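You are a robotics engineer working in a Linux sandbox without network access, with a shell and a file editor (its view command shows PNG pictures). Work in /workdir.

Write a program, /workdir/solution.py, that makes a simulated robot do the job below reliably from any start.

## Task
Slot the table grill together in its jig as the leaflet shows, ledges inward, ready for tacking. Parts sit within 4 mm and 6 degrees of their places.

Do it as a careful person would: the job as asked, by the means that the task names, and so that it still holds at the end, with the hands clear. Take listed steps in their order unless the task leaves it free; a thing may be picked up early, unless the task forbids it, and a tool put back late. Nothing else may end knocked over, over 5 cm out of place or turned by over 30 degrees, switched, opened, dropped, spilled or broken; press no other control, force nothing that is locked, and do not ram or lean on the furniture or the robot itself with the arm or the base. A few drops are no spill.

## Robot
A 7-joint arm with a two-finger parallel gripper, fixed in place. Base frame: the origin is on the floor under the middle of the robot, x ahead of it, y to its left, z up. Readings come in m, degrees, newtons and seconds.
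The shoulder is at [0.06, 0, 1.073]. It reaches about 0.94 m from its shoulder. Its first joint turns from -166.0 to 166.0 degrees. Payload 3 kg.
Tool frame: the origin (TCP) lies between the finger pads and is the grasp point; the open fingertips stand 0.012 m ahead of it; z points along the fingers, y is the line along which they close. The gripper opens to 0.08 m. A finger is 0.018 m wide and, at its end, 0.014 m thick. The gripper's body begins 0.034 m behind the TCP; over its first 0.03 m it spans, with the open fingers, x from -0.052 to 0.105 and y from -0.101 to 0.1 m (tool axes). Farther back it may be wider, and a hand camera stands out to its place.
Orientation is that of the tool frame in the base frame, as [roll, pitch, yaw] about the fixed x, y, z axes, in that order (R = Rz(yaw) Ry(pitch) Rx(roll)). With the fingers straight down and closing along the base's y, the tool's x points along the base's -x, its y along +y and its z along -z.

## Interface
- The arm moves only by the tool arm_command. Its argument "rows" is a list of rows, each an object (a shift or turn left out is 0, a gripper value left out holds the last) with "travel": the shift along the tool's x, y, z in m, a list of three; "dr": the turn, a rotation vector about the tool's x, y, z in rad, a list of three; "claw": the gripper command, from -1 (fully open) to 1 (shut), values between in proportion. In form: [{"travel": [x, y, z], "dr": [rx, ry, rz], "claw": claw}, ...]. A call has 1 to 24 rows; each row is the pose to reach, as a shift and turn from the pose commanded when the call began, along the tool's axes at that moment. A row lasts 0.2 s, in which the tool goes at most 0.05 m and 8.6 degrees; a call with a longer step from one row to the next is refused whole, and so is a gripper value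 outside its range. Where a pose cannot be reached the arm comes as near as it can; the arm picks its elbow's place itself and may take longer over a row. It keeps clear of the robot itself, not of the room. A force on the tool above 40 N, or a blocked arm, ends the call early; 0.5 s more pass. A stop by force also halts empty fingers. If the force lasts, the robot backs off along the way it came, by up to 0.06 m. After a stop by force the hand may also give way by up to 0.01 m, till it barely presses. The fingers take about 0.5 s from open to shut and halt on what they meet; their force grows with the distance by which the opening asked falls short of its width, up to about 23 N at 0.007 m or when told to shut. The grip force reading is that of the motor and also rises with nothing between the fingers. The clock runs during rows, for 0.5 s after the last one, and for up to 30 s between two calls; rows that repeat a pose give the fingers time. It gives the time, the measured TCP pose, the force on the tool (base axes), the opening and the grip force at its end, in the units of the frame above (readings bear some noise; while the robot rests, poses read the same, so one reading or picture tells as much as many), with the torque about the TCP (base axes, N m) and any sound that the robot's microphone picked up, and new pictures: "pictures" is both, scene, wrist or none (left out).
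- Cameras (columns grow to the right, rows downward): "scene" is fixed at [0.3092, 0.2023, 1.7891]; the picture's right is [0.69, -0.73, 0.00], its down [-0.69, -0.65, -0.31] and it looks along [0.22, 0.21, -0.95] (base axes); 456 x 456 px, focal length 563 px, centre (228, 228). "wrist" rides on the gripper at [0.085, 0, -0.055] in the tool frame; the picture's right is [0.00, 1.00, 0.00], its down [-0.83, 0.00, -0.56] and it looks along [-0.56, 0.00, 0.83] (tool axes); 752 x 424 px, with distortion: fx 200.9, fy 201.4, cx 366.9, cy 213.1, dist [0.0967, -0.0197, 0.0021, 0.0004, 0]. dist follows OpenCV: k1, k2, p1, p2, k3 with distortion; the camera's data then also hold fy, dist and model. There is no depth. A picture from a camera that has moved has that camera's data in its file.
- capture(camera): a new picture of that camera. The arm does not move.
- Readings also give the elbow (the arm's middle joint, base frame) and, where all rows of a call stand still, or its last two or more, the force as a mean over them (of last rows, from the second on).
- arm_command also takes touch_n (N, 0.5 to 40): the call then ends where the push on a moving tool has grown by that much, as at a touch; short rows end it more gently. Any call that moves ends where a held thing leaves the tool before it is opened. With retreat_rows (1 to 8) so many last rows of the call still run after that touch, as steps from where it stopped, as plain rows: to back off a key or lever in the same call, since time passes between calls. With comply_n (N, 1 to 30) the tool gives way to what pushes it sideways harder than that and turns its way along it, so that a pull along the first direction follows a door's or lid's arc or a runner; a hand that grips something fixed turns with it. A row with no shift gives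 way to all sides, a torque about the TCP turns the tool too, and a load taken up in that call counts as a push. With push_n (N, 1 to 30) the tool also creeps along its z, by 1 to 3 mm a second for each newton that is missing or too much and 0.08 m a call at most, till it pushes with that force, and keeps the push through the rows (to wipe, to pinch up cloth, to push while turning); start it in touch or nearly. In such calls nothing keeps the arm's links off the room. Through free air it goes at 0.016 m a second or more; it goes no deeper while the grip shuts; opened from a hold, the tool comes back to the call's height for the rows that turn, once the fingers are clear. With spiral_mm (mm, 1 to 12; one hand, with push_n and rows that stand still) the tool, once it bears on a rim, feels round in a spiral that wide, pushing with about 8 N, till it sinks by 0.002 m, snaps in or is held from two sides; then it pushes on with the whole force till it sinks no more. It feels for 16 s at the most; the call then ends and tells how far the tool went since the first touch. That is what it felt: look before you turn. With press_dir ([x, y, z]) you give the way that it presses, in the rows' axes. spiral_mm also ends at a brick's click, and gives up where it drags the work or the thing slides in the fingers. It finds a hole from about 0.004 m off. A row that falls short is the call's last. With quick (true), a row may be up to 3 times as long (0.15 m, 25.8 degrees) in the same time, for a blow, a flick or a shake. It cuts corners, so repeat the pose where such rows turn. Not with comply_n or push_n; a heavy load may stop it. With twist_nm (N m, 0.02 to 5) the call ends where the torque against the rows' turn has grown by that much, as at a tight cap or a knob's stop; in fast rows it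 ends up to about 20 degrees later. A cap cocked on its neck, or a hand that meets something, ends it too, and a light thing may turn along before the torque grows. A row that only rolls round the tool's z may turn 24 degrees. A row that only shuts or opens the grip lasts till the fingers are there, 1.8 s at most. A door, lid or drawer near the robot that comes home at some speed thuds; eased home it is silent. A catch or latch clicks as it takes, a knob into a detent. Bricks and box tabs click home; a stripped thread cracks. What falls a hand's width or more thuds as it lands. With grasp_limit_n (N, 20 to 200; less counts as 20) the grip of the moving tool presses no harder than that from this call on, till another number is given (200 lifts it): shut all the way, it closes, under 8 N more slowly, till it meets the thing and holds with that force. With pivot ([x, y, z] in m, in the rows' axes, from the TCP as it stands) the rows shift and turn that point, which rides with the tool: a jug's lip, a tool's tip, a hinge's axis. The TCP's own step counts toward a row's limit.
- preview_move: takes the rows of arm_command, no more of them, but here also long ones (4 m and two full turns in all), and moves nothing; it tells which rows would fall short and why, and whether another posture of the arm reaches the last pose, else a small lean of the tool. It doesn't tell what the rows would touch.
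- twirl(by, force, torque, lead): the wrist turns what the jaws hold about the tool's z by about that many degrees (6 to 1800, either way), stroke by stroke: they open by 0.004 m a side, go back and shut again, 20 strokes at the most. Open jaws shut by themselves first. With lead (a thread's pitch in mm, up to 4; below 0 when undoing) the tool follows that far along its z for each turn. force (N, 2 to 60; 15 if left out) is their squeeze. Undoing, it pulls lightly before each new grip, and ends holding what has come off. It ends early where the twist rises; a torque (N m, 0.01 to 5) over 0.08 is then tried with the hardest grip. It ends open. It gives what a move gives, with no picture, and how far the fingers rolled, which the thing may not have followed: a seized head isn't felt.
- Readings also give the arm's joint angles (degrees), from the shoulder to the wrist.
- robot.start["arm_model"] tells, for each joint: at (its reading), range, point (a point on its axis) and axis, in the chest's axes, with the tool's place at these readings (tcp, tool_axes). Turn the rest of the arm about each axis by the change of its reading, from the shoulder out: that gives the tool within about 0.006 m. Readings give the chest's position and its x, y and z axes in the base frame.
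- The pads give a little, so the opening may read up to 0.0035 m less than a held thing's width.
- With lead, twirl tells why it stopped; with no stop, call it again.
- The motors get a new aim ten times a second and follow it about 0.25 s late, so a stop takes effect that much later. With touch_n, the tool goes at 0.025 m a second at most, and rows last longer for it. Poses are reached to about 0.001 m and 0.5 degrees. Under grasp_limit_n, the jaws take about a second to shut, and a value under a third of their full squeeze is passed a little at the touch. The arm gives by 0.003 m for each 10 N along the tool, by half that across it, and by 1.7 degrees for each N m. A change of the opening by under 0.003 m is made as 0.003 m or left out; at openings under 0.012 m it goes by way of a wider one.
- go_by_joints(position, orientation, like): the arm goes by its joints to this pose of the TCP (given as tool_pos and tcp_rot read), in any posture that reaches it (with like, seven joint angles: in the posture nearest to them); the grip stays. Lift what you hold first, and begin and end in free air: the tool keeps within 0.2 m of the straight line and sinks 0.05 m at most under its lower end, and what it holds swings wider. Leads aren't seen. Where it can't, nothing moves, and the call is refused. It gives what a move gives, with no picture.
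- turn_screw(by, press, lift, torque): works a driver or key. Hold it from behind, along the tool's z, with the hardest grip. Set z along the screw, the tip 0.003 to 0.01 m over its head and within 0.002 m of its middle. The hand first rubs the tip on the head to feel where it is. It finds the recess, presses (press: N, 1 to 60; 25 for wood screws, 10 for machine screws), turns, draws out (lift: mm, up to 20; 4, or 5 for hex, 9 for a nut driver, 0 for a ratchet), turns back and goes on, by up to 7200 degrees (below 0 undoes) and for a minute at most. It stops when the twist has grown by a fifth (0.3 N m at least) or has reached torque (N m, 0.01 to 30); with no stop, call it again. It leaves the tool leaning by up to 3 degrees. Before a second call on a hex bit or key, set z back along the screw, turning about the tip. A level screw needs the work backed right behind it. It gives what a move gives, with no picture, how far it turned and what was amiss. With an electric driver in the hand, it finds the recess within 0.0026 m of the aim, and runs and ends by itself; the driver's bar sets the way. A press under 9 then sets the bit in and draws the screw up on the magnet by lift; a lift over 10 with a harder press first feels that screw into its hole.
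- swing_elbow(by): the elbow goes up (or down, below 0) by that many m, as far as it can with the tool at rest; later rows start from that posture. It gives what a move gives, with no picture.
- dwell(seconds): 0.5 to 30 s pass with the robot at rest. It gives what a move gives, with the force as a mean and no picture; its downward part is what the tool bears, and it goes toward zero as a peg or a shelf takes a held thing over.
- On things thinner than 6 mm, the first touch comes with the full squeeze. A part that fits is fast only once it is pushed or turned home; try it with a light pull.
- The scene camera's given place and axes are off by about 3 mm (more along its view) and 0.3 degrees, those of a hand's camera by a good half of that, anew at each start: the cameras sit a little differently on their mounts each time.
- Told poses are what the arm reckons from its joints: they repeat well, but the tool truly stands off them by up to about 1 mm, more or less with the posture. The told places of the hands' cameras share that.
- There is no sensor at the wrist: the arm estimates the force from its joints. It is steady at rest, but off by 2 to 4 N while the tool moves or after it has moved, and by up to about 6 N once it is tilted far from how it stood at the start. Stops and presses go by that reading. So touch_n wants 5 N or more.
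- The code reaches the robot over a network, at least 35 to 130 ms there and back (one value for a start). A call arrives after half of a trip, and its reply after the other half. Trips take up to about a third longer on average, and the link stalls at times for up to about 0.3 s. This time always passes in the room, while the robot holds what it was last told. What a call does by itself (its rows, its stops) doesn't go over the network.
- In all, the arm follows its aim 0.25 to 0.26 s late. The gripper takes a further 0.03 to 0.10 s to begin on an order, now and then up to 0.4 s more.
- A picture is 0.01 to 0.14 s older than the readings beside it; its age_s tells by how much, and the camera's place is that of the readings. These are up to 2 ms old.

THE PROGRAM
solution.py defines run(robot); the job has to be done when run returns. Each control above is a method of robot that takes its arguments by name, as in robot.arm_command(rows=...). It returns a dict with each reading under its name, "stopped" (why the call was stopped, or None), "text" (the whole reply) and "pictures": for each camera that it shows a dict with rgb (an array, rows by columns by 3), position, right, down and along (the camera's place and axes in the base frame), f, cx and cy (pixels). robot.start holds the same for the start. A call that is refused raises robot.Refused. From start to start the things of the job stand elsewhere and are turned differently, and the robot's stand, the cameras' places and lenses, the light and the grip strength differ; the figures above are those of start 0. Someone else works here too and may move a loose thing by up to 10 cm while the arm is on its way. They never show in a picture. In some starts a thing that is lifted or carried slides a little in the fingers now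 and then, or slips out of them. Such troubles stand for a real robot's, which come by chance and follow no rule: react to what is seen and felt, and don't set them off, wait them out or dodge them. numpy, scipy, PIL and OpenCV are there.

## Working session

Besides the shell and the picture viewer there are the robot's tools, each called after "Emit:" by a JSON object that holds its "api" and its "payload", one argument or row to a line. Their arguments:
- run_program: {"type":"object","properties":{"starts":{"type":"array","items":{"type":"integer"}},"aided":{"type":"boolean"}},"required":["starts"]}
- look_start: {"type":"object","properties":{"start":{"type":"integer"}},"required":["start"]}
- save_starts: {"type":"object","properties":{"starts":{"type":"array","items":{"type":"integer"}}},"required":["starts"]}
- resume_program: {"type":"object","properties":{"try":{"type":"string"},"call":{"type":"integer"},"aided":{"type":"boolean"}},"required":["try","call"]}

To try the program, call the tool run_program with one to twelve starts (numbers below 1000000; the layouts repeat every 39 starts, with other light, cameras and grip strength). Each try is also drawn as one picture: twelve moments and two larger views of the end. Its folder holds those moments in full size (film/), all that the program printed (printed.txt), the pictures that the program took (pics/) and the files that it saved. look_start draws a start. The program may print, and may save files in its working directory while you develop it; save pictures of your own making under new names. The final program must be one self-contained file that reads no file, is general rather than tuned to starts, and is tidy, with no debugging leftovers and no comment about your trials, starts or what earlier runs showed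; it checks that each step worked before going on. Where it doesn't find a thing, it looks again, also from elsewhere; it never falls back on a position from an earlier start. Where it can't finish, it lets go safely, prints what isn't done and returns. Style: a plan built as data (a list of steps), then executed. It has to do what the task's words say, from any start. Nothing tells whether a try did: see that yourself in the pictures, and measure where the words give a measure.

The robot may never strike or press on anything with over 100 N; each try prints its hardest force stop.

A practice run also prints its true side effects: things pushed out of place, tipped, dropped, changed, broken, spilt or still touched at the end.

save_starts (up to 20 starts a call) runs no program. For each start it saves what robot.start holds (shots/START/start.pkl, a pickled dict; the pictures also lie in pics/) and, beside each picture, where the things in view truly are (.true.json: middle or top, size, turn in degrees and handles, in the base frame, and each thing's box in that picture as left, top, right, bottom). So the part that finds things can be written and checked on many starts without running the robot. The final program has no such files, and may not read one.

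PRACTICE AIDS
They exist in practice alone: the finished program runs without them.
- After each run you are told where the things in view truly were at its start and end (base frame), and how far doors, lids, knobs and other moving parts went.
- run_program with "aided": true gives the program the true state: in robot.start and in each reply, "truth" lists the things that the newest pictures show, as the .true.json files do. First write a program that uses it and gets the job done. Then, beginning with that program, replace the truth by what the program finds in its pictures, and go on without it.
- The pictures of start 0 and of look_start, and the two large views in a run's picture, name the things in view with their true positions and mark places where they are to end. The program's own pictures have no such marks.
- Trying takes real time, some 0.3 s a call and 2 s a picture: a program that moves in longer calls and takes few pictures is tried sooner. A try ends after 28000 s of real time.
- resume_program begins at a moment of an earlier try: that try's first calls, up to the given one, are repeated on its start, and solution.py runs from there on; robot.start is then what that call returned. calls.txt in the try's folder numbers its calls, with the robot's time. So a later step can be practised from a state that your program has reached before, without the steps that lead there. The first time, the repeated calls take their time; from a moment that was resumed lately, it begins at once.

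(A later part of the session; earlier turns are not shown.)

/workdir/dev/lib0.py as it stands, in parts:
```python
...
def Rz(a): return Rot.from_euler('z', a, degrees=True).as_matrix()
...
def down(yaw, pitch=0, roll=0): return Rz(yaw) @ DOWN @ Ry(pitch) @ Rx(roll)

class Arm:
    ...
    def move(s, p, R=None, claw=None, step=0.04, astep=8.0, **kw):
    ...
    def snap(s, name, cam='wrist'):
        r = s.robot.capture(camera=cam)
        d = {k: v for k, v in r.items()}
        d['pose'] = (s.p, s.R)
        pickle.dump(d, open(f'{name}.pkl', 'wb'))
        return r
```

View /workdir/v/a.png

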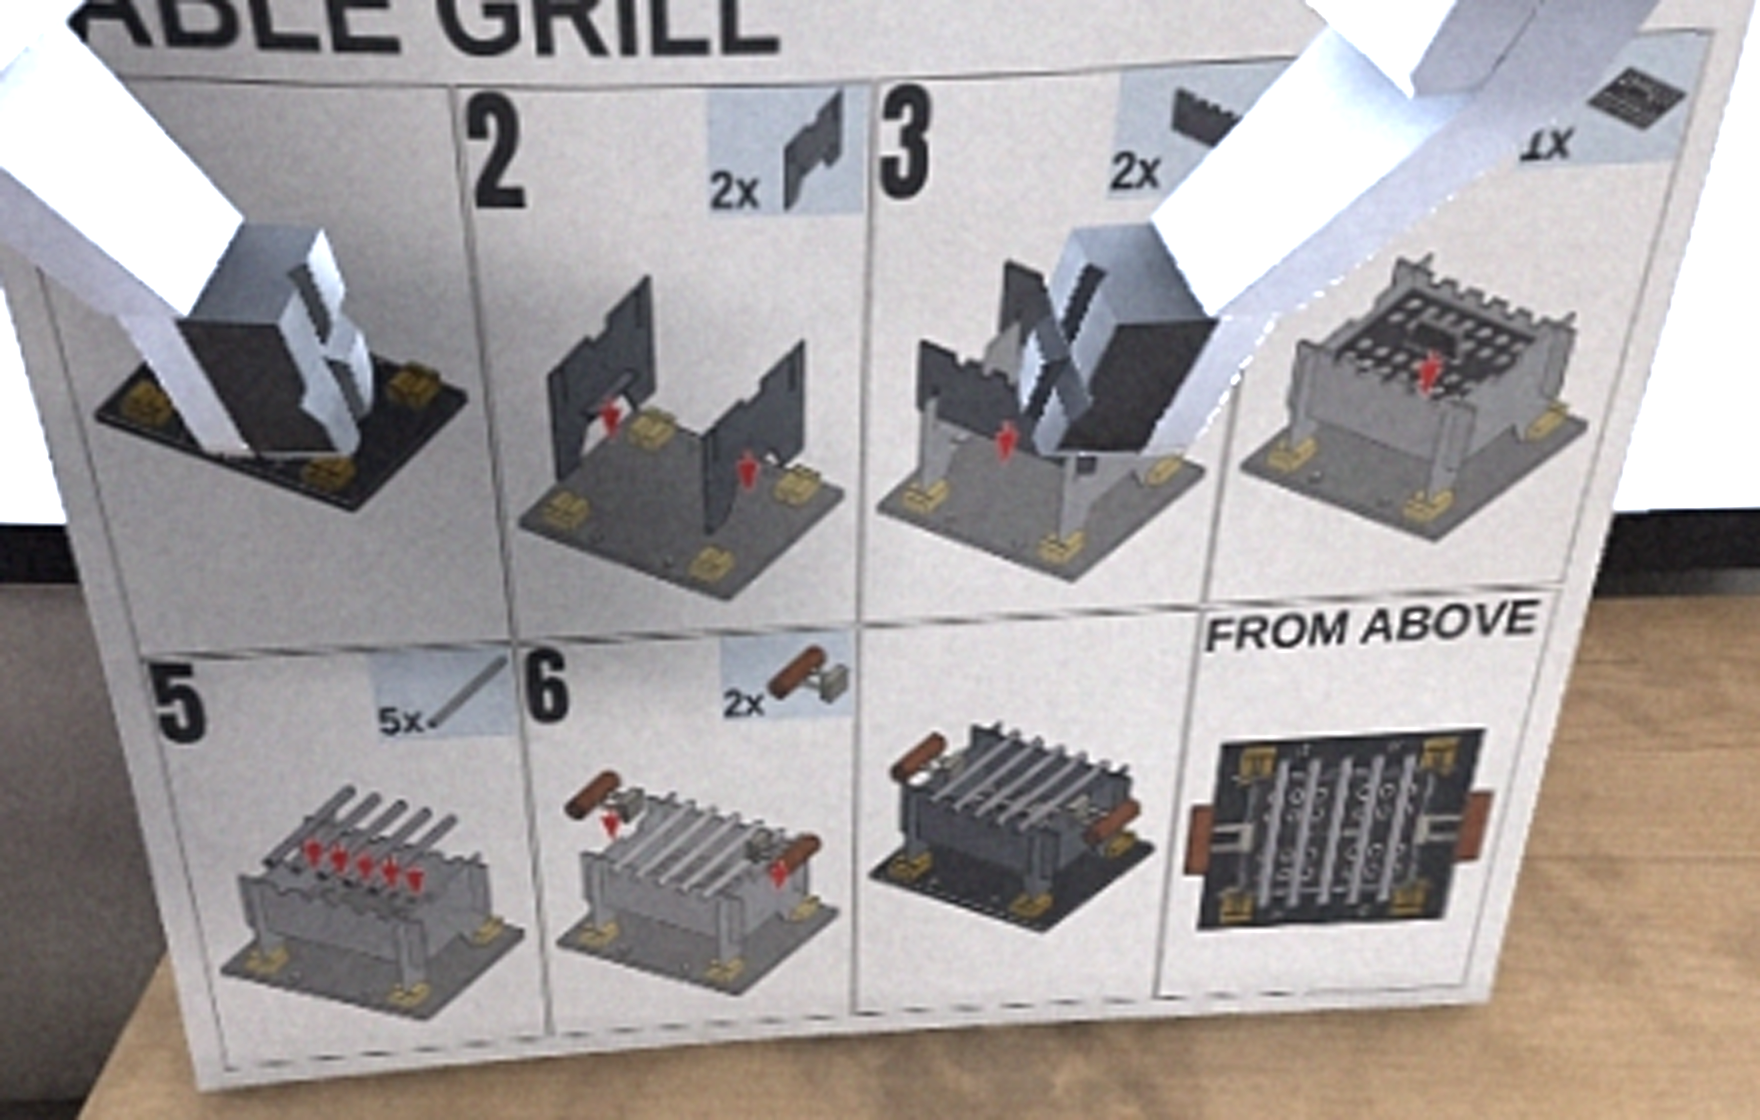

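View /workdir/v/plates.png

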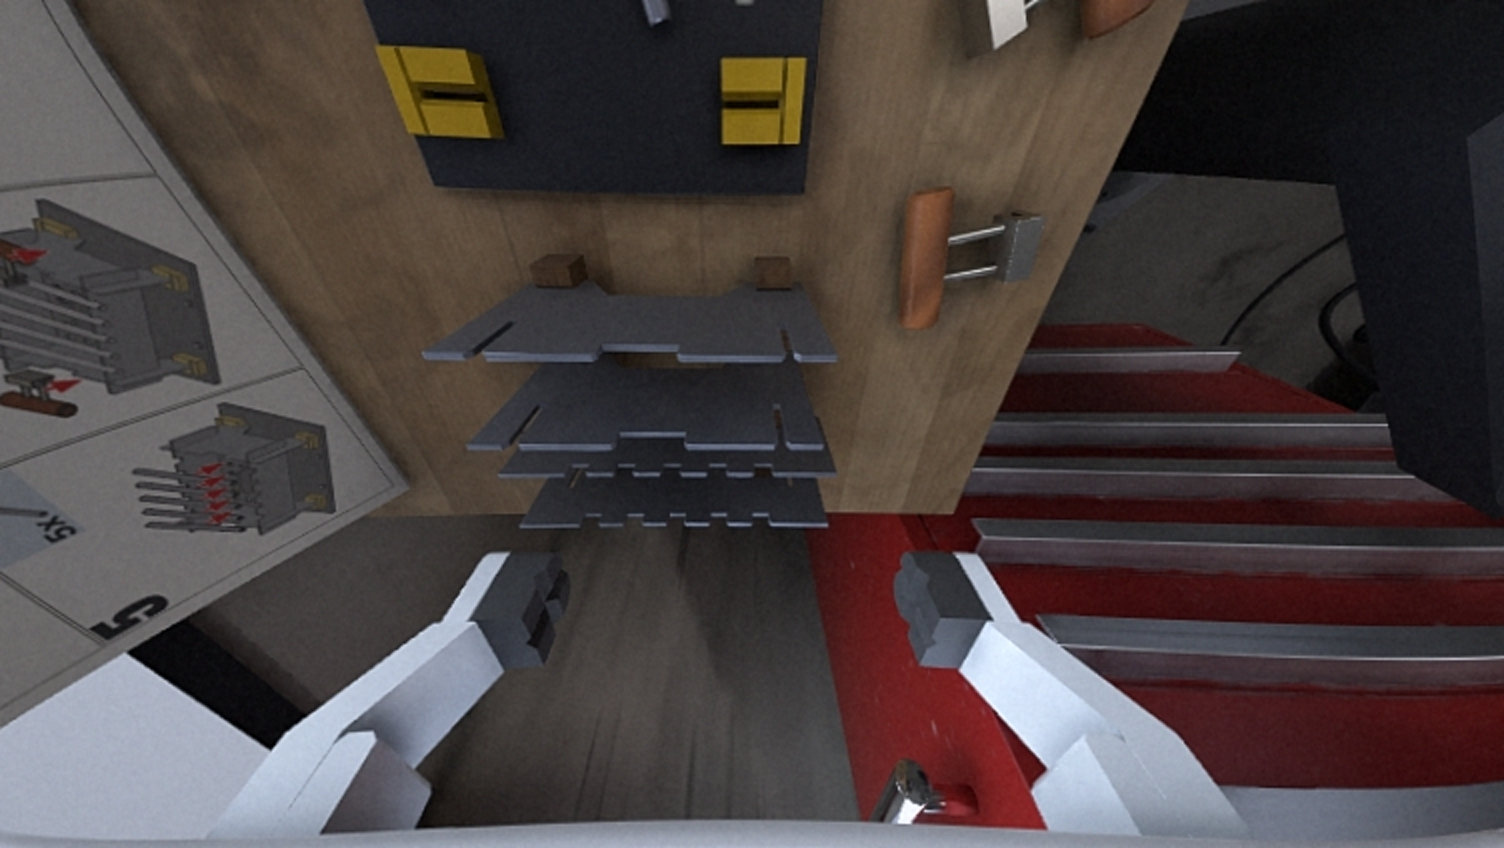

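View /workdir/v/jig_low.png

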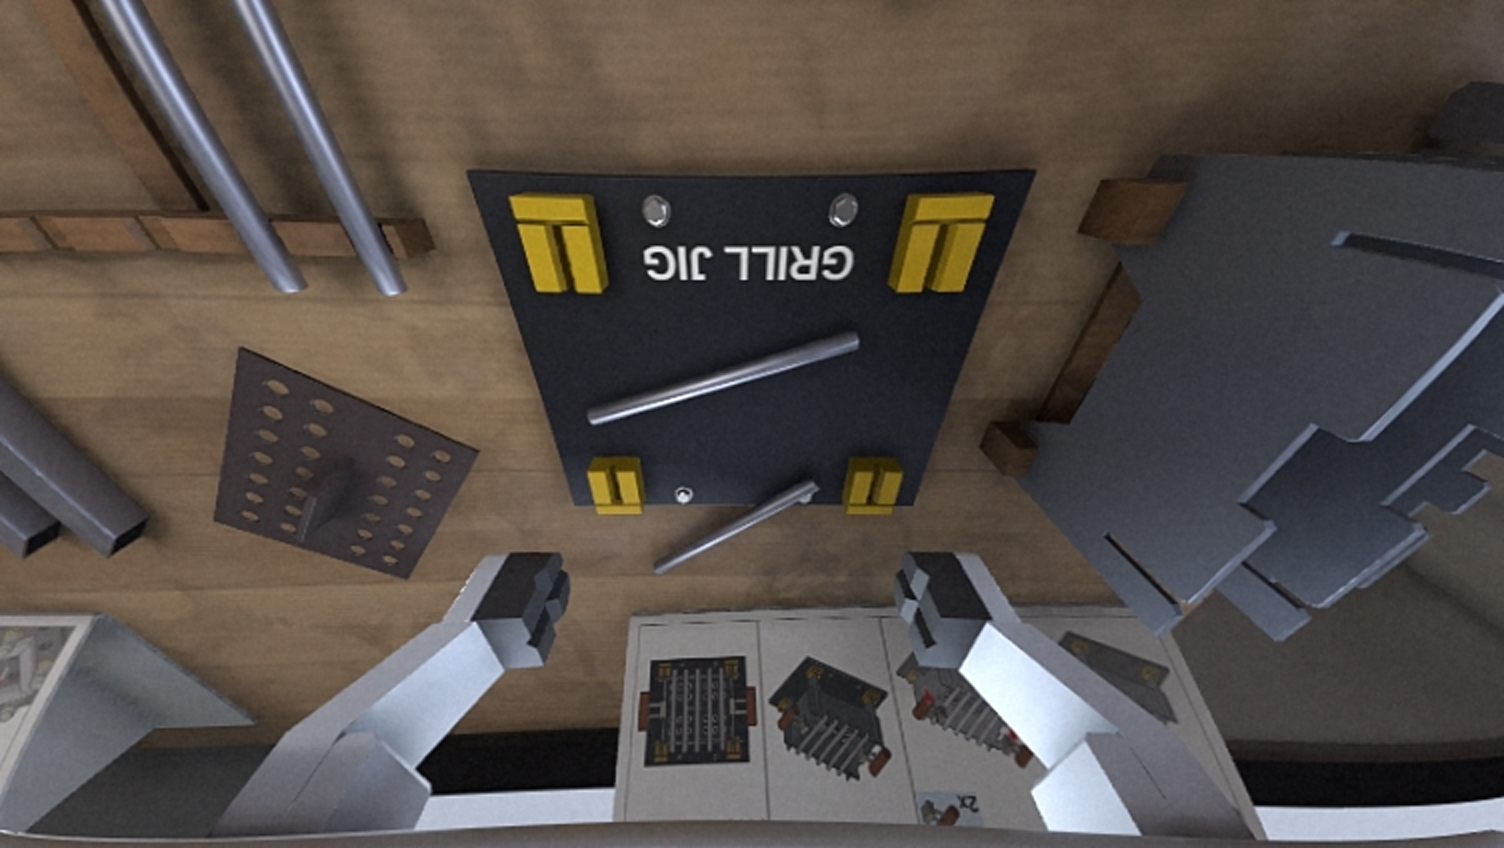

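View /workdir/v/plates2.png

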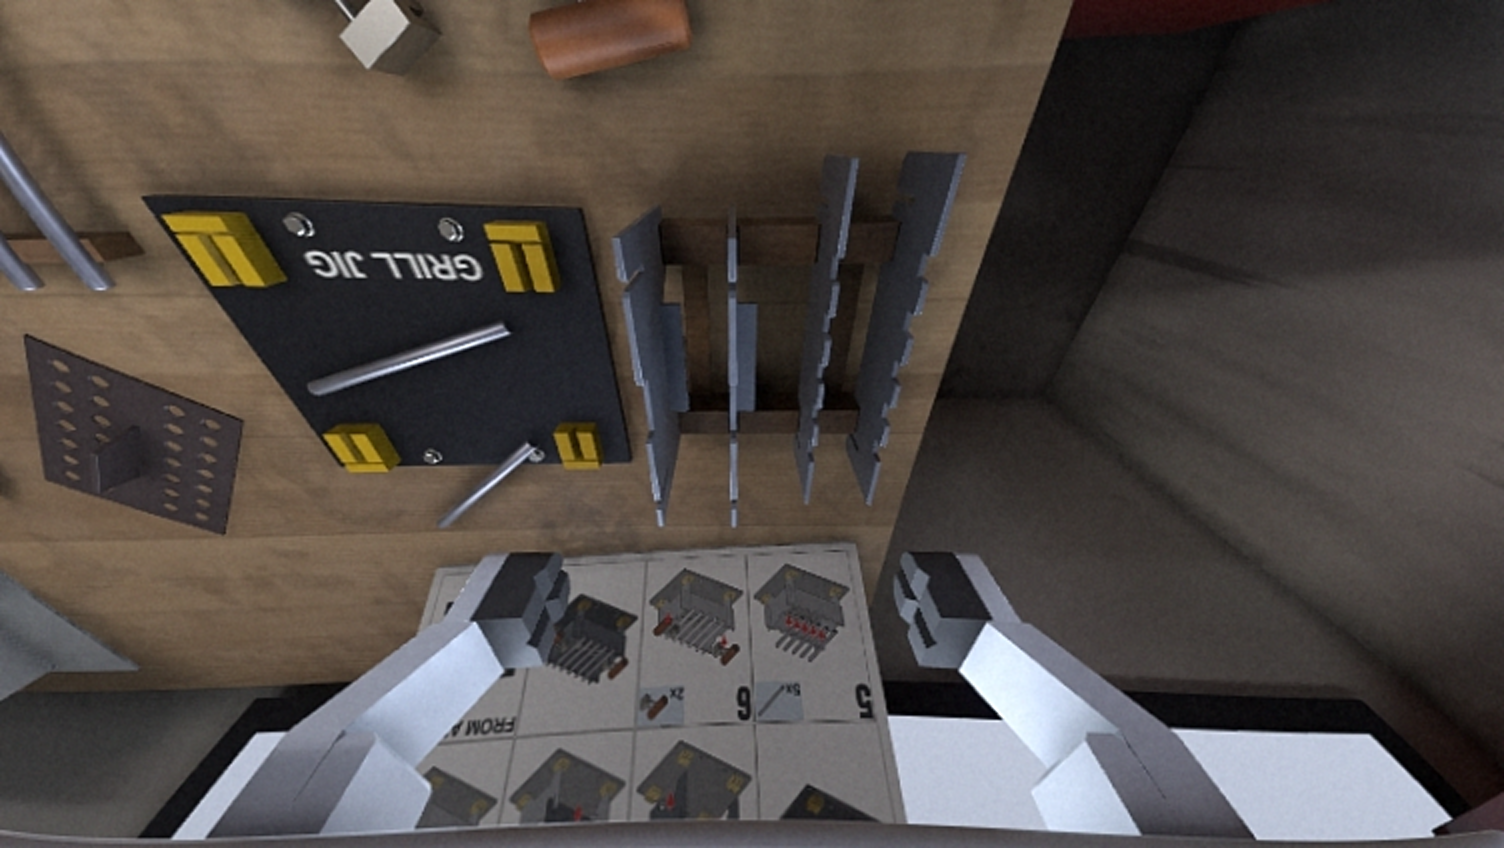

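View /workdir/v/handle.png

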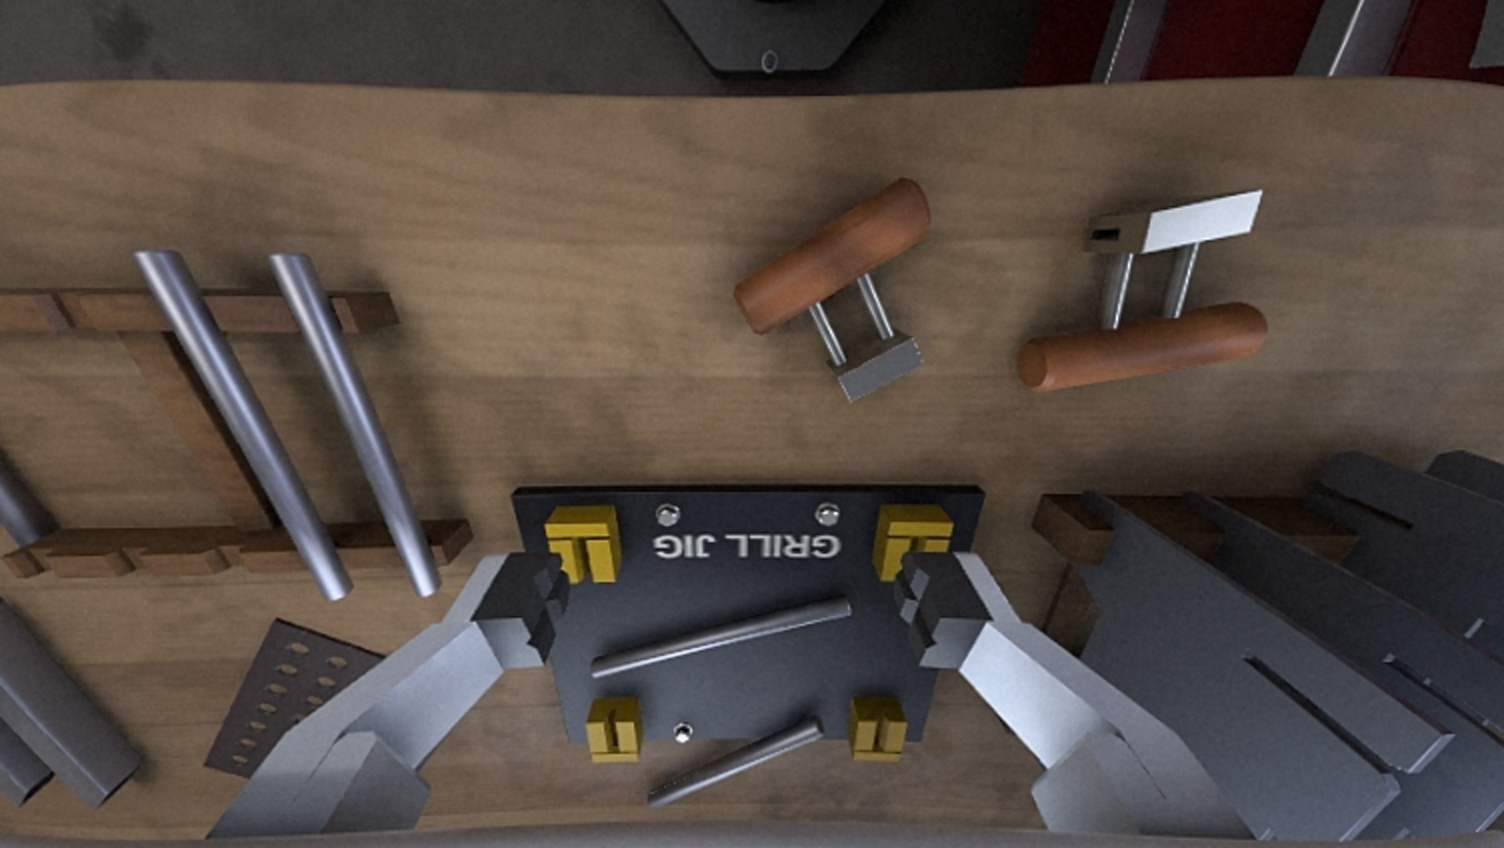

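```bash
cd /workdir; cat dev/lib0.py > solution.py; cat >> solution.py <<'EOF'

def run(robot):
    a = Arm(robot)
    B = Rz(45)
    def P(u, v, z): return B @ np.array([u, v, z])
    def view(name, cam, yaw, pitch, via=True):
        R = down(45 + yaw, pitch)
        p = cam - R @ np.array([0.085, 0, -0.055])
        if via:
            a.move([a.p[0], a.p[1], max(a.p[2], 0.96)], None)
            a.move([p[0], p[1], max(p[2], 0.96)], R)
        a.move(p, R)
        r = a.snap(name)
        return r
    view('j0', P(0.60, -0.06, 0.90), 0, 15)
    view('j1', P(0.555, -0.06, 0.86), 0, 0)
    view('j2', P(0.58, -0.13, 0.855), 0, 0)
    view('j3', P(0.66, -0.14, 0.87), 90, 0)
    view('j4', P(0.66, -0.0, 0.87), -90, 0)
    view('e0', P(0.655, -0.03, 0.87), 90, -25)
    view('e1', P(0.62, -0.02, 0.86), 90, -25)
    view('e2', P(0.655, 0.06, 0.98), 90, 10)
    view('s0', P(0.655, 0.36, 0.86), -90, -25)
    view('s1', P(0.655, 0.30, 0.97), -90, 0)
    view('p0', P(0.58, 0.17, 0.98), 0, 15)
    view('p1', P(0.60, 0.125, 0.96), 0, 10)
    view('h0', P(0.44, 0.085, 0.86), 10, 0)
    view('h1', P(0.48, -0.02, 0.85), 100, -10)
    view('h2', P(0.49, -0.01, 0.88), 100, 10)
    view('c0', P(0.70, -0.317, 0.90), 0, 10)
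    view('c1', P(0.72, -0.40, 0.88), 53, 0)
EOF
cat > dev/geo.py <<'EOF'
import numpy as np, cv2, pickle
def load(p):
    d=pickle.load(open(p,'rb')); return list(d['pictures'].values())[0]
def proj(c,P):
    P=np.asarray(P,float)-c['position']
    r=np.array(c['right']);d=np.array(c['down']);a=np.array(c['along'])
    z=P@a; x=(P@r)/z; y=(P@d)/z
    if 'dist' in c:
        k1,k2,p1,p2,k3=c['dist']; r2=x*x+y*y; g=1+k1*r2+k2*r2*r2
        x,y=x*g+2*p1*x*y+p2*(r2+2*x*x), y*g+p1*(r2+2*y*y)+2*p2*x*y
        bad=(z<=0)|(r2>4.5)
        x=np.where(bad,-9,x)
    return np.stack([c['f']*x+c['cx'],c.get('fy',c['f'])*y+c['cy']],-1)
def ortho(c,o,ex,ey,xr,yr,res=0.0002,grid=0.01,gain=1.5):
    xs=np.arange(xr[0],xr[1],res); ys=np.arange(yr[1],yr[0],-res)
    X,Y=np.meshgrid(xs,ys)
    uv=proj(c,np.array(o)+X[...,None]*np.array(ex)+Y[...,None]*np.array(ey)).astype(np.float32)
    im=cv2.remap(np.ascontiguousarray(c['rgb'][:,:,::-1]),uv[...,0],uv[...,1],cv2.INTER_CUBIC)
    im=cv2.convertScaleAbs(im,alpha=gain)
    if grid:
        ov=im.copy()
        for g in np.arange(np.ceil(xr[0]/grid),xr[1]/grid):
            i=int(round((g*grid-xr[0])/res)); cv2.line(ov,(i,0),(i,len(ys)),(0,255,0),1); cv2.putText(im,f'{g*grid*1000:.0f}',(i+2,12),0,0.4,(0,255,255),1)
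        for g in np.arange(np.ceil(yr[0]/grid),yr[1]/grid):
            i=int(round((yr[1]-g*grid)/res)); cv2.line(ov,(0,i),(len(xs),i),(0,255,0),1); cv2.putText(im,f'{g*grid*1000:.0f}',(2,i-2),0,0.4,(0,255,255),1)
        im=cv2.addWeighted(im,0.8,ov,0.2,0)
    return im
EOF
```

```text
(no output)
```

Emit:
{"api": "run_program", "payload": {
  "starts": [0]
}}

```text
start 0: the program ran to its end; ended at 87 s after 68 calls; force stops 0; side effects: none; picture: runs/005_start0/film.png
truly, at the start (base frame, m): end plate middle [0.358, 0.568, 0.798], turned 45.0 degrees; side plate middle [0.296, 0.631, 0.778], turned 45.0 degrees; grill handle middle [0.287, 0.408, 0.752], turned 55.0 degrees; end plate middle [0.388, 0.538, 0.798], turned 45.0 degrees; side plate middle [0.326, 0.6, 0.778], turned 45.0 degrees; grill handle middle [0.364, 0.333, 0.752], turned -104.0 degrees; charcoal plate middle [0.758, 0.31, 0.754], turned 8.0 degrees; grill rod middle [0.541, 0.237, 0.76], turned 45.0 degrees; grill rod middle [0.569, 0.209, 0.76], turned 45.0 degrees; grill rod middle [0.528, 0.421, 0.753], turned 153.0 degrees; grill rod middle [0.609, 0.509, 0.751], turned 177.0 degrees; grill rod middle [0.661, 0.105, 0.745], turned -135.0 degrees; short mitred tube middle [0.698, 0.059, 0.75], turned 45.0 degrees
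truly, at the end (base frame, m): end plate middle [0.358, 0.568, 0.798], turned 45.0 degrees; side plate middle [0.296, 0.631, 0.778], turned 45.0 degrees; grill handle middle [0.287, 0.408, 0.752], turned 55.0 degrees; end plate middle [0.388, 0.538, 0.798], turned 45.0 degrees; side plate middle [0.326, 0.6, 0.778], turned 45.0 degrees; grill handle middle [0.364, 0.333, 0.752], turned -104.0 degrees; charcoal plate middle [0.758, 0.31, 0.754], turned 8.0 degrees; grill rod middle [0.541, 0.237, 0.76], turned 45.0 degrees; grill rod middle [0.569, 0.209, 0.76], turned 45.0 degrees; grill rod middle [0.528, 0.421, 0.753], turned 153.0 degrees; grill rod middle [0.609, 0.509, 0.751], turned 177.0 degrees; long mitred tube middle [0.822, 0.182, 0.75], turned 45.0 degrees; long mitred tube middle [0.858, 0.146, 0.75], turned 45.0 degrees; short mitred tube middle [0.735, 0.022, 0.75], turned 45.0 degrees; leaflet middle [0.654, 0.739, 0.873], turned -41.0 degrees
7, 89.2, 98.0, 91.4, -91.3, 101.9, -208.6] [-0.2, 0.0, -1.7]
move err [ 1.3 -1.  -8.6] [ 0.14 -0.    0.41] None [14.6, 85.8, 97.7, 90.7, -87.9, 101.6, -208.5] [0.7, 0.2, 0.6]
move err [-30.8  40.9  -8.7] [ 0.19 21.69 90.04] None [14.6, 85.9, 97.7, 90.7, -88.0, 101.6, -208.6] [0.8, 0.4, 0.5]
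move err [-30.8  40.9  46.4] [ 0.19 21.69 90.04] None [14.6, 85.9, 97.7, 90.7, -88.0, 101.6, -208.6] [1.0, 0.3, 0.3]
move err [-0.1  0.4  0.1] [-0.07 -0.07  0.  ] None [15.3, 88.1, 100.6, 90.2, -90.2, 104.5, -208.6] [-0.9, -1.2, -0.3]
move err [-81.3  54.5   0.1] [ 0.14 16.14 90.47] None [15.3, 88.0, 100.6, 90.2, -90.2, 104.5, -208.6] [-0.9, -1.5, 0.0]
move err [-81.4  54.5  69. ] [ 0.14 16.14 90.47] None [15.3, 88.0, 100.6, 90.2, -90.2, 104.5, -208.6] [-0.8, -1.5, -0.1]
move err [0.1 0.  0. ] [0. 0. 0.] None [15.3, 88.0, 100.6, 90.2, -90.2, 104.5, -208.6] [-1.0, -1.6, 0.0]
move err [7.200e+00 1.787e+02 1.000e-01] [ -0.4    5.12 100.94] None [15.3, 88.0, 100.6, 90.2, -90.2, 104.5, -208.6] [-0.8, -1.4, -0.2]
move err [  7.2 178.7 155.1] [ -0.4    5.12 100.94] None [15.3, 88.0, 100.6, 90.2, -90.2, 104.5, -208.6] [-0.9, -1.4, 0.0]
move err [0. 0. 0.] [0. 0. 0.] None [15.3, 88.0, 100.6, 90.2, -90.2, 104.5, -208.6] [-0.9, -1.5, 0.0]
move err [0.1 0.2 0.3] [-0.07  0.42  0.15] None [-37.1, 76.4, 100.0, 141.9, -67.8, 77.7, -40.5] [0.5, -1.1, -1.4]
move err [-1.6 -0.6 -0.1] [ 0.09 -0.55 -0.17] None [-32.7, 80.2, 77.5, 141.6, -86.5, 66.7, -39.2] [-0.6, -0.8, -0.5]
move err [-0.1 -0.4  0.1] [-0.02  0.14  0.12] None [-37.2, 76.9, 99.9, 141.9, -67.2, 78.1, -40.9] [-0.4, -1.5, -1.4]
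move err [0.9 0.2 0. ] [-0.06 -0.08 -0.4 ] None [-29.5, 64.7, 100.7, 138.2, -71.2, 86.0, -36.0] [0.9, -0.4, -0.3]
move err [-0.5  0.8 -0.5] [0.01 0.36 0.26] None [-21.1, 68.1, 78.2, 138.7, -89.2, 75.0, -28.8] [-1.0, -1.0, -1.1]
move err [ 0.8 -0.8  0. ] [-0.06 -0.08 -0.2 ] None [-29.5, 64.0, 100.7, 138.3, -71.0, 85.7, -35.5] [-1.0, -1.6, -1.7]
move err [-20.2   1.8  -0.7] [-0.07 -0.07 -4.18] None [13.3, 75.7, 64.6, 23.9, -63.8, 103.0, -14.7] [0.5, -1.0, -1.3]
move err [-9.6 -1.4 43.2] [ 0.13  0.42 -1.27] None [12.3, 81.1, 59.9, 26.1, -61.4, 95.0, -11.5] [0.3, -1.0, 0.6]
move err [ -3.5  -1.8 -19.3] [-0.01  0.28  0.07] None [12.9, 75.5, 57.8, 25.4, -57.6, 99.6, -12.2] [1.2, 0.4, 0.4]
move err [-0.8 -1.3  0. ] [-0.41  0.04  0.1 ] None [-3.5, 69.0, 64.2, 49.8, -57.2, 85.2, -57.8] [-1.0, -0.9, -0.6]
move err [ 0.1 -0.9 -0.9] [0.2  0.03 0.1 ] None [-3.2, 78.7, 60.0, 51.6, -61.9, 74.9, -56.2] [-0.2, -1.6, 0.9]
```

```bash
cd /workdir; cut -c1-150 runs/005_start0/printed.txt | head -36; python3 -c "
import pickle
d=pickle.load(open('shots/0/start.pkl','rb'))"
```

```text
move err [0. 0. 0.] [0. 0. 0.] None [4.3, -38.3, -4.1, 157.0, -2.9, 61.3, 2.5] [-0.1, 0.0, -0.1]
move err [0.3 0.5 0.7] [ 0.14 -0.14  0.1 ] None [29.1, 29.8, 17.4, 92.2, -8.7, 74.6, 4.0] [-0.3, -0.7, 0.4]
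move err [ 0.3  0.3 -0.5] [-0.07  0.07  0.1 ] None [30.4, 41.1, 15.2, 95.2, -12.0, 60.4, 5.8] [0.4, -1.1, 0.3]
move err [-0.7 -0.7 -0.3] [-0.07  0.07  0.  ] None [29.0, 29.3, 17.4, 93.1, -8.6, 73.9, 4.0] [0.3, -1.3, -0.2]
move err [ 0.   0.1 -0.3] [ 0.28  0.   -0.3 ] None [25.8, 16.6, 18.5, 114.7, -7.1, 49.8, 2.8] [0.8, -0.3, -0.4]
move err [-0.2  1.2  0.5] [-0.5  -0.07  0.3 ] None [28.8, 33.3, 14.2, 115.9, -13.9, 32.1, 7.8] [-0.2, -0.4, -0.9]
move err [-0.3 -0.3 -0.8] [0. 0. 0.] None [25.1, 16.5, 19.1, 115.2, -6.6, 49.0, 3.0] [0.5, -0.8, -0.5]
move err [1.1 1.1 0.6] [ 0.21 -0.21 -0.2 ] None [21.8, 21.7, 16.6, 107.0, -7.6, 52.7, -3.2] [0.4, 0.0, -0.5]
move err [0.4 0.1 0.3] [-0.    0.14 -0.1 ] None [24.6, 37.6, 12.6, 108.5, -13.5, 35.2, 0.7] [0.0, -0.4, -0.3]
move err [-0.5 -0.7 -0.4] [-0.   0.   0.1] None [21.6, 21.2, 16.7, 108.0, -7.7, 51.7, -3.1] [-0.6, -1.4, -1.3]
move err [-0.1  0.1  0.6] [ 0.14  0.28 -0.  ] None [14.5, 21.8, 31.8, 110.0, -14.8, 52.1, -81.5] [-0.8, -1.4, 1.0]
move err [ 0.2  0.6 -1.1] [-0.07 -0.21  0.2 ] None [19.3, 37.2, 25.1, 110.6, -24.4, 37.6, -75.3] [-0.6, -0.9, -0.5]
move err [-0.7 -0.3  0.9] [0. 0. 0.] None [13.6, 21.9, 32.7, 110.0, -14.5, 52.3, -81.5] [-0.1, -1.7, -0.2]
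move err [ 0.1 -0.5  0.2] [-0.28  0.14  0.  ] None [34.8, 18.9, 6.7, 110.4, -2.6, 50.5, 87.7] [-0.2, -0.2, -0.3]
move err [ 0.1 -0.5  0. ] [-0.07 -0.07 -0.2 ] None [35.9, 33.8, 5.1, 111.4, -4.8, 35.0, 88.9] [-0.4, -1.7, 0.7]
move err [ 0.   1.1 -0.6] [ 0.07 -0.07 -0.  ] None [35.2, 19.3, 6.3, 109.9, -2.5, 51.1, 87.5] [0.0, -0.6, -0.2]
move err [-0.1  0.3 -0.8] [ 0.29  0.42 -0.36] None [6.6, 27.4, 47.5, 112.1, 6.3, 46.4, -89.4] [-0.8, -0.2, 0.1]
move err [-0.5  0.3  0.9] [ 0.18 -0.33  0.23] None [11.5, 38.4, 41.6, 113.1, 1.3, 35.9, -89.4] [-0.9, -0.4, -0.9]
move err [-0.5 -1.5 -0.4] [-0.06  0.06  0.14] None [6.7, 27.0, 47.2, 112.5, 7.7, 46.4, -89.6] [-0.5, -0.4, -0.3]
move err [ 0.1 -0.1 -0.9] [-0.35 -0.22 -0.16] None [3.0, 21.8, 51.1, 120.1, 12.3, 43.4, -92.4] [0.6, -1.3, -0.3]
move err [0.2 0.5 0.7] [-0.   0.  -0.3] None [10.6, 35.3, 42.5, 120.6, 3.9, 31.0, -91.3] [-0.2, 0.4, 0.0]
move err [-1.  -0.7 -0.3] [0.08 0.21 0.64] None [2.5, 21.9, 51.7, 120.1, 11.1, 43.2, -91.0] [-0.3, -1.1, -0.5]
move err [1.1 1.1 0.6] [ 0.21 -0.07  0.03] None [34.3, 28.0, 33.4, 100.9, -27.9, 62.1, -55.2] [0.4, -1.4, -0.3]
move err [-0.3 -0.3 -0.5] [0.14 0.   0.02] None [35.4, 31.9, 31.5, 102.8, -31.0, 57.0, -52.7] [0.2, -2.3, -0.8]
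move err [-0.4 -0.8 -0.2] [-0.14 -0.   -0.32] None [34.0, 27.5, 33.5, 101.9, -27.8, 61.3, -55.5] [-0.8, 0.9, 0.2]
move err [ 2.1 -0.4  0.4] [-0.57  0.46  2.36] None [34.0, 70.4, 81.1, 73.4, -81.1, 109.1, -208.9] [-0.4, -0.9, 0.1]
move err [0.2 0.4 0.2] [0.01 0.27 0.12] None [34.4, 77.7, 74.9, 75.9, -85.9, 101.0, -207.7] [-0.4, -1.7, -0.3]
move err [  0.2  -1.4 -51.9] [-0.21 -0.08  0.06] None [32.7, 77.9, 83.7, 76.1, -88.7, 108.9, -208.7] [-0.7, -0.8, -0.2]
move err [ -8.4   8.7 -16.7] [5.39 5.5  0.29] None [17.0, 83.9, 95.3, 89.0, -87.9, 102.1, -208.8] [1.5, -1.2, -0.5]
move err [-5.3  4.9 16.3] [3.13 3.24 0.6 ] None [14.7, 89.2, 98.0, 91.4, -91.3, 101.9, -208.6] [-0.2, 0.0, -1.7]
move err [ 1.3 -1.  -8.6] [ 0.14 -0.    0.41] None [14.6, 85.8, 97.7, 90.7, -87.9, 101.6, -208.5] [0.7, 0.2, 0.6]
move err [-30.8  40.9  -8.7] [ 0.19 21.69 90.04] None [14.6, 85.9, 97.7, 90.7, -88.0, 101.6, -208.6] [0.8, 0.4, 0.5]
move err [-30.8  40.9  46.4] [ 0.19 21.69 90.04] None [14.6, 85.9, 97.7, 90.7, -88.0, 101.6, -208.6] [1.0, 0.3, 0.3]
move err [-0.1  0.4  0.1] [-0.07 -0.07  0.  ] None [15.3, 88.1, 100.6, 90.2, -90.2, 104.5, -208.6] [-0.9, -1.2, -0.3]
move err [-81.3  54.5   0.1] [ 0.14 16.14 90.47] None [15.3, 88.0, 100.6, 90.2, -90.2, 104.5, -208.6] [-0.9, -1.5, 0.0]
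move err [-81.4  54.5  69. ] [ 0.14 16.14 90.47] None [15.3, 88.0, 100.6, 90.2, -90.2, 104.5, -208.6] [-0.8, -1.5, -0.1]
```

```bash
cd /workdir; cat > dev/m1.py <<'EOF'
import sys; sys.path.insert(0,'dev')
from geo import *
U=np.array([1,1,0])/2**.5; V=np.array([-1,1,0])/2**.5; Z=np.array([0,0,1.])
L=lambda n: load(f'runs/005_start0/{n}.pkl')
a=ortho(L('e0'),0.655*U+0.0985*V,U,Z,(-0.1,0.1),(0.73,0.87),res=0.00014,gain=2.2)
cv2.imwrite('v/a.png',a)
ims=[cv2.resize(L(n)['rgb'][:,:,::-1],None,fx=1.2,fy=1.2,interpolation=cv2.INTER_CUBIC) for n in ['j1','j3','e0','s0','p1','h0']]
cv2.imwrite('v/b.png',cv2.convertScaleAbs(np.vstack([np.hstack(ims[i:i+2]) for i in (0,2,4)]),alpha=1.4))
EOF
python3 dev/m1.py
```

```text
(no output)
```

View /workdir/v/a.png

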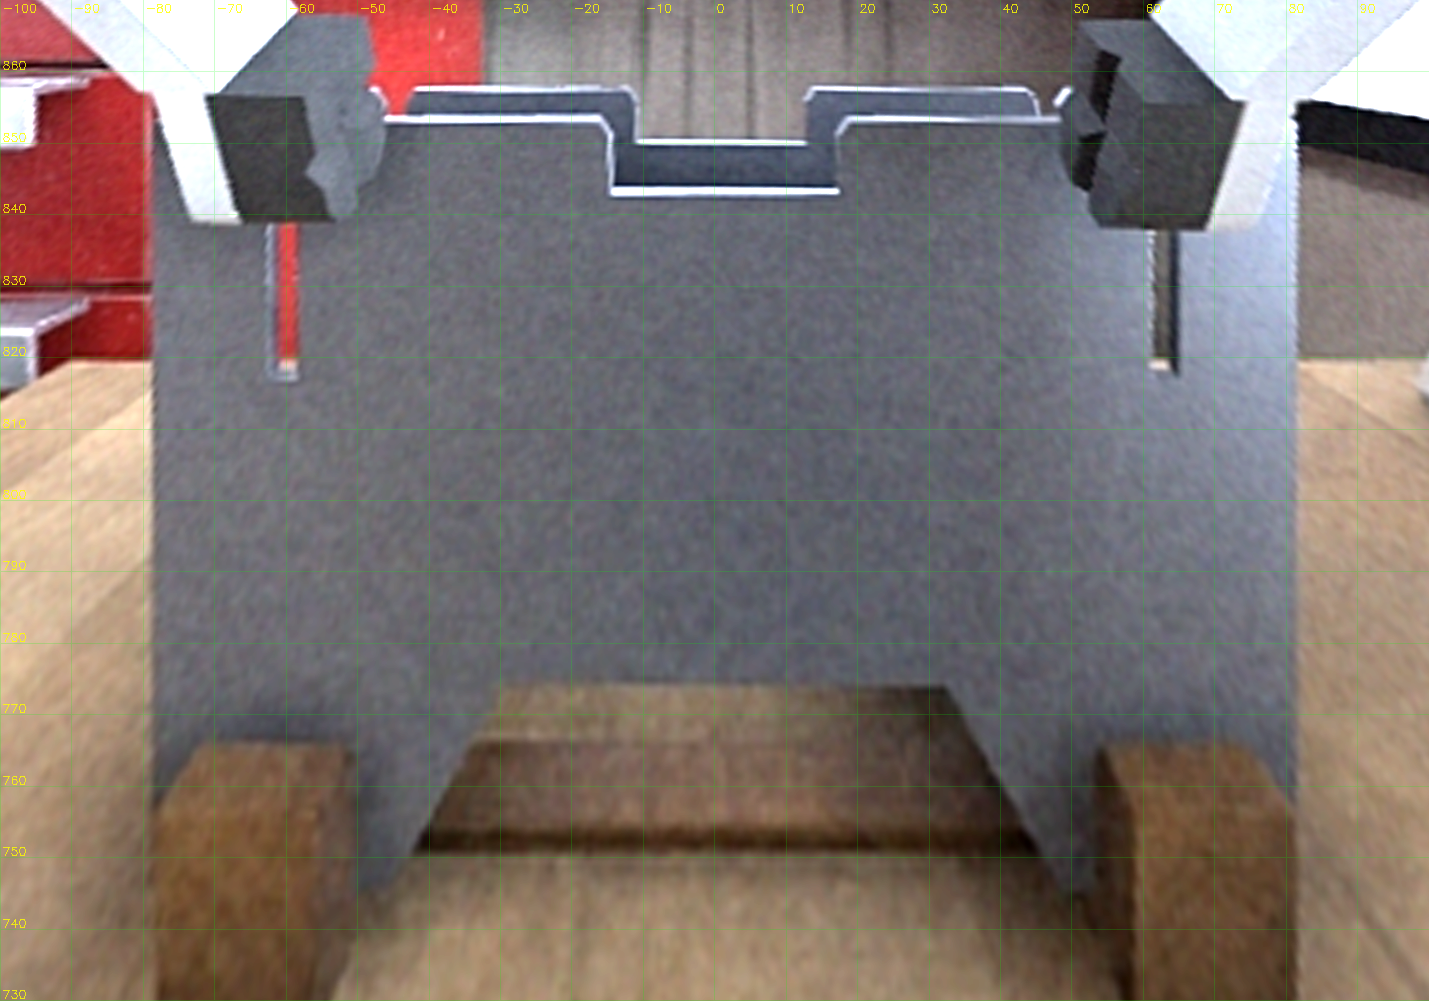

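View /workdir/v/b.png

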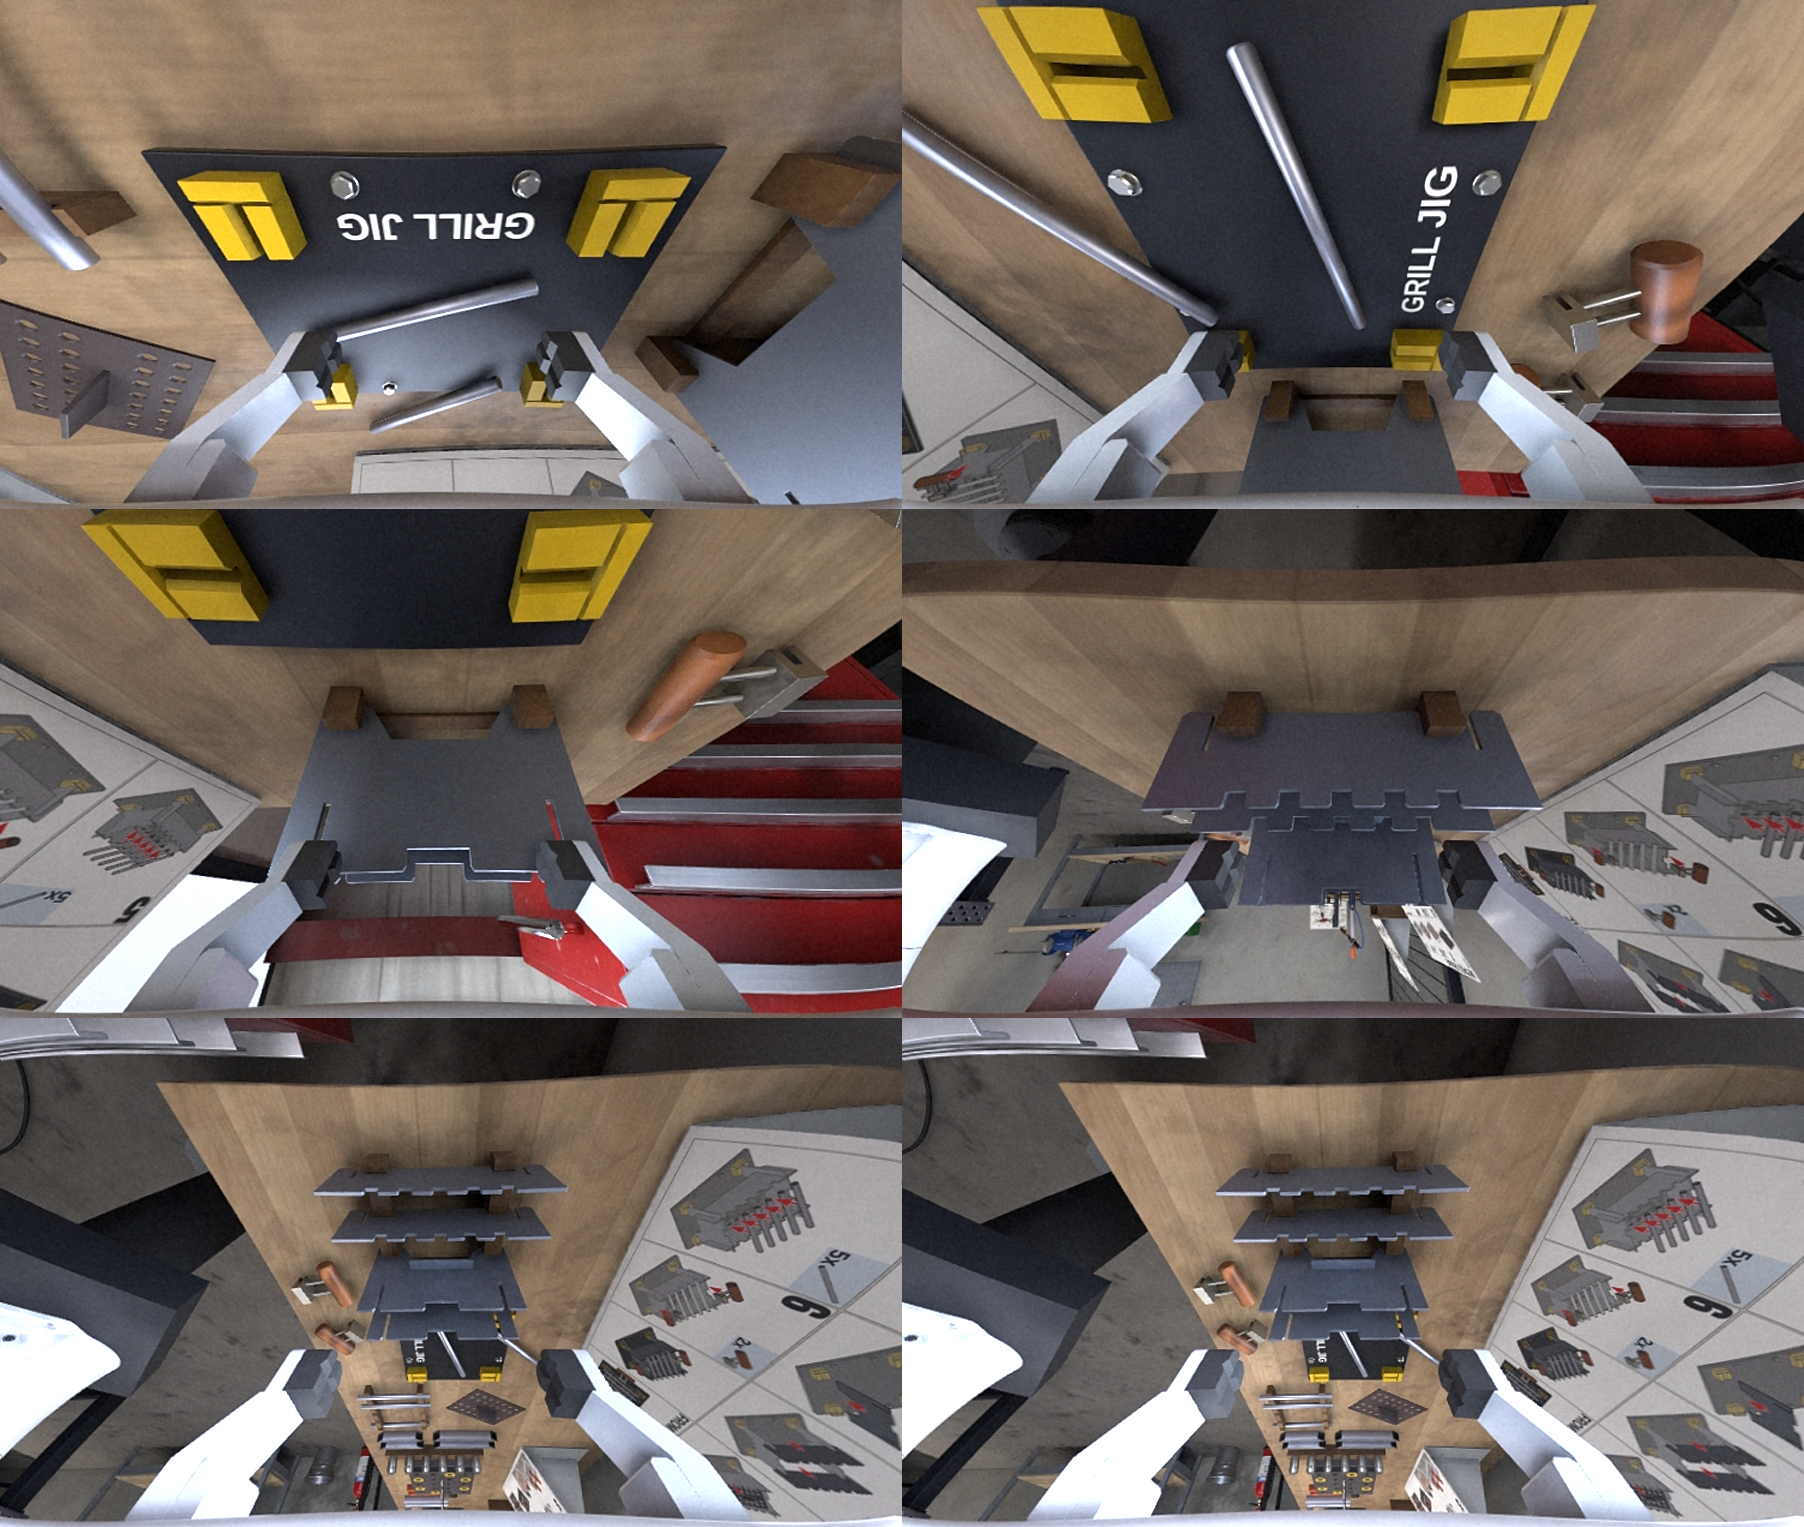

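```bash
cd /workdir; cat > dev/lay.py <<'EOF'
import json,numpy as np,cv2
def things(s):
    T={}
    for c in ('scene','wrist'):
        for t in json.load(open(f'shots/{s}/pics/000_{c}.true.json'))['things']:
            T[(t['name'],tuple(t['centre']))]=t
    return list(T.values())
def frame(s):
    T=things(s); e=[t for t in T if t['name']=='end plate']; yaw=e[0]['yaw']; c,sn=np.cos(np.radians(yaw)),np.sin(np.radians(yaw))
    B=np.array([[c,-sn],[sn,c]]); p=min((B.T@np.array(t['centre'][:2]) for t in e),key=lambda q:q[1])
    return B,B@(p+np.array([0.015,-0.172])),yaw
if __name__=='__main__':
    im=np.full((1000,1600,3),255,np.uint8)
    px=lambda q:(int(700-q[1]*1500),int(520-q[0]*1500))
    col={'grill rod':(200,0,0),'grill handle':(0,100,255),'charcoal plate':(0,150,0)}
    for s in range(39):
        B,J,yaw=frame(s); out=[]
        for t in things(s):
            q=B.T@(np.array(t['centre'][:2])-J); a=np.radians(t['yaw']-yaw); d=np.array([np.cos(a),np.sin(a)]); n=np.array([-d[1],d[0]])
            sx,sy=t['size'][0]/2,t['size'][1]/2
            pts=np.array([px(q+i*sx*d+j*sy*n) for i,j in((1,1),(1,-1),(-1,-1),(-1,1))])
            cv2.polylines(im,[pts],True,col.get(t['name'],(120,120,120)),1)
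            r=np.hypot(t['centre'][0]-0.06,t['centre'][1])
            if t['name']=='grill rod': cv2.putText(im,str(s),px(q),0,0.4,(0,0,255),1)
            if r>0.75 and t['name'] in col or r<0.36: out.append((t['name'][:8],round(r,3),t['yaw']))
            if t['name']=='leaflet': out.append(('leaf',np.round(q,3).tolist(),t['yaw']-yaw,t['size']))
        print(s,yaw,np.round(B.T@(J-[0.06,0]),3),out)
    cv2.rectangle(im,px((0.095,0.115)),px((-0.095,-0.115)),(0,0,0),2)
    cv2.imwrite('v/a.png',im)
EOF
python3 dev/lay.py
```

```text
0 45.0 [ 0.627 -0.024] [('charcoal', np.float64(0.764), 8.0)]
1 45.0 [0.627 0.026] []
2 0.0 [ 0.51  -0.116] [('grill ha', np.float64(0.325), 134.0)]
3 0.0 [ 0.51  -0.116] [('grill ha', np.float64(0.356), 150.0)]
4 45.0 [ 0.528 -0.024] [('grill ro', np.float64(0.291), 134.0)]
5 45.0 [0.528 0.076] []
6 45.0 [0.678 0.027] [('charcoal', np.float64(0.762), 127.0)]
7 45.0 [0.627 0.026] [('leaf', [0.298, -0.041], -97.0, [0.42, 0.193, 0.265])]Traceback (most recent call last):
  File "/workdir/dev/lay.py", line 19, in <module>
    q=B.T@(np.array(t['centre'][:2])-J); a=np.radians(t['yaw']-yaw); d=np.array([np.cos(a),np.sin(a)]); n=np.array([-d[1],d[0]])
                                                      ~^^^^^^^
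KeyError: 'yaw'
```

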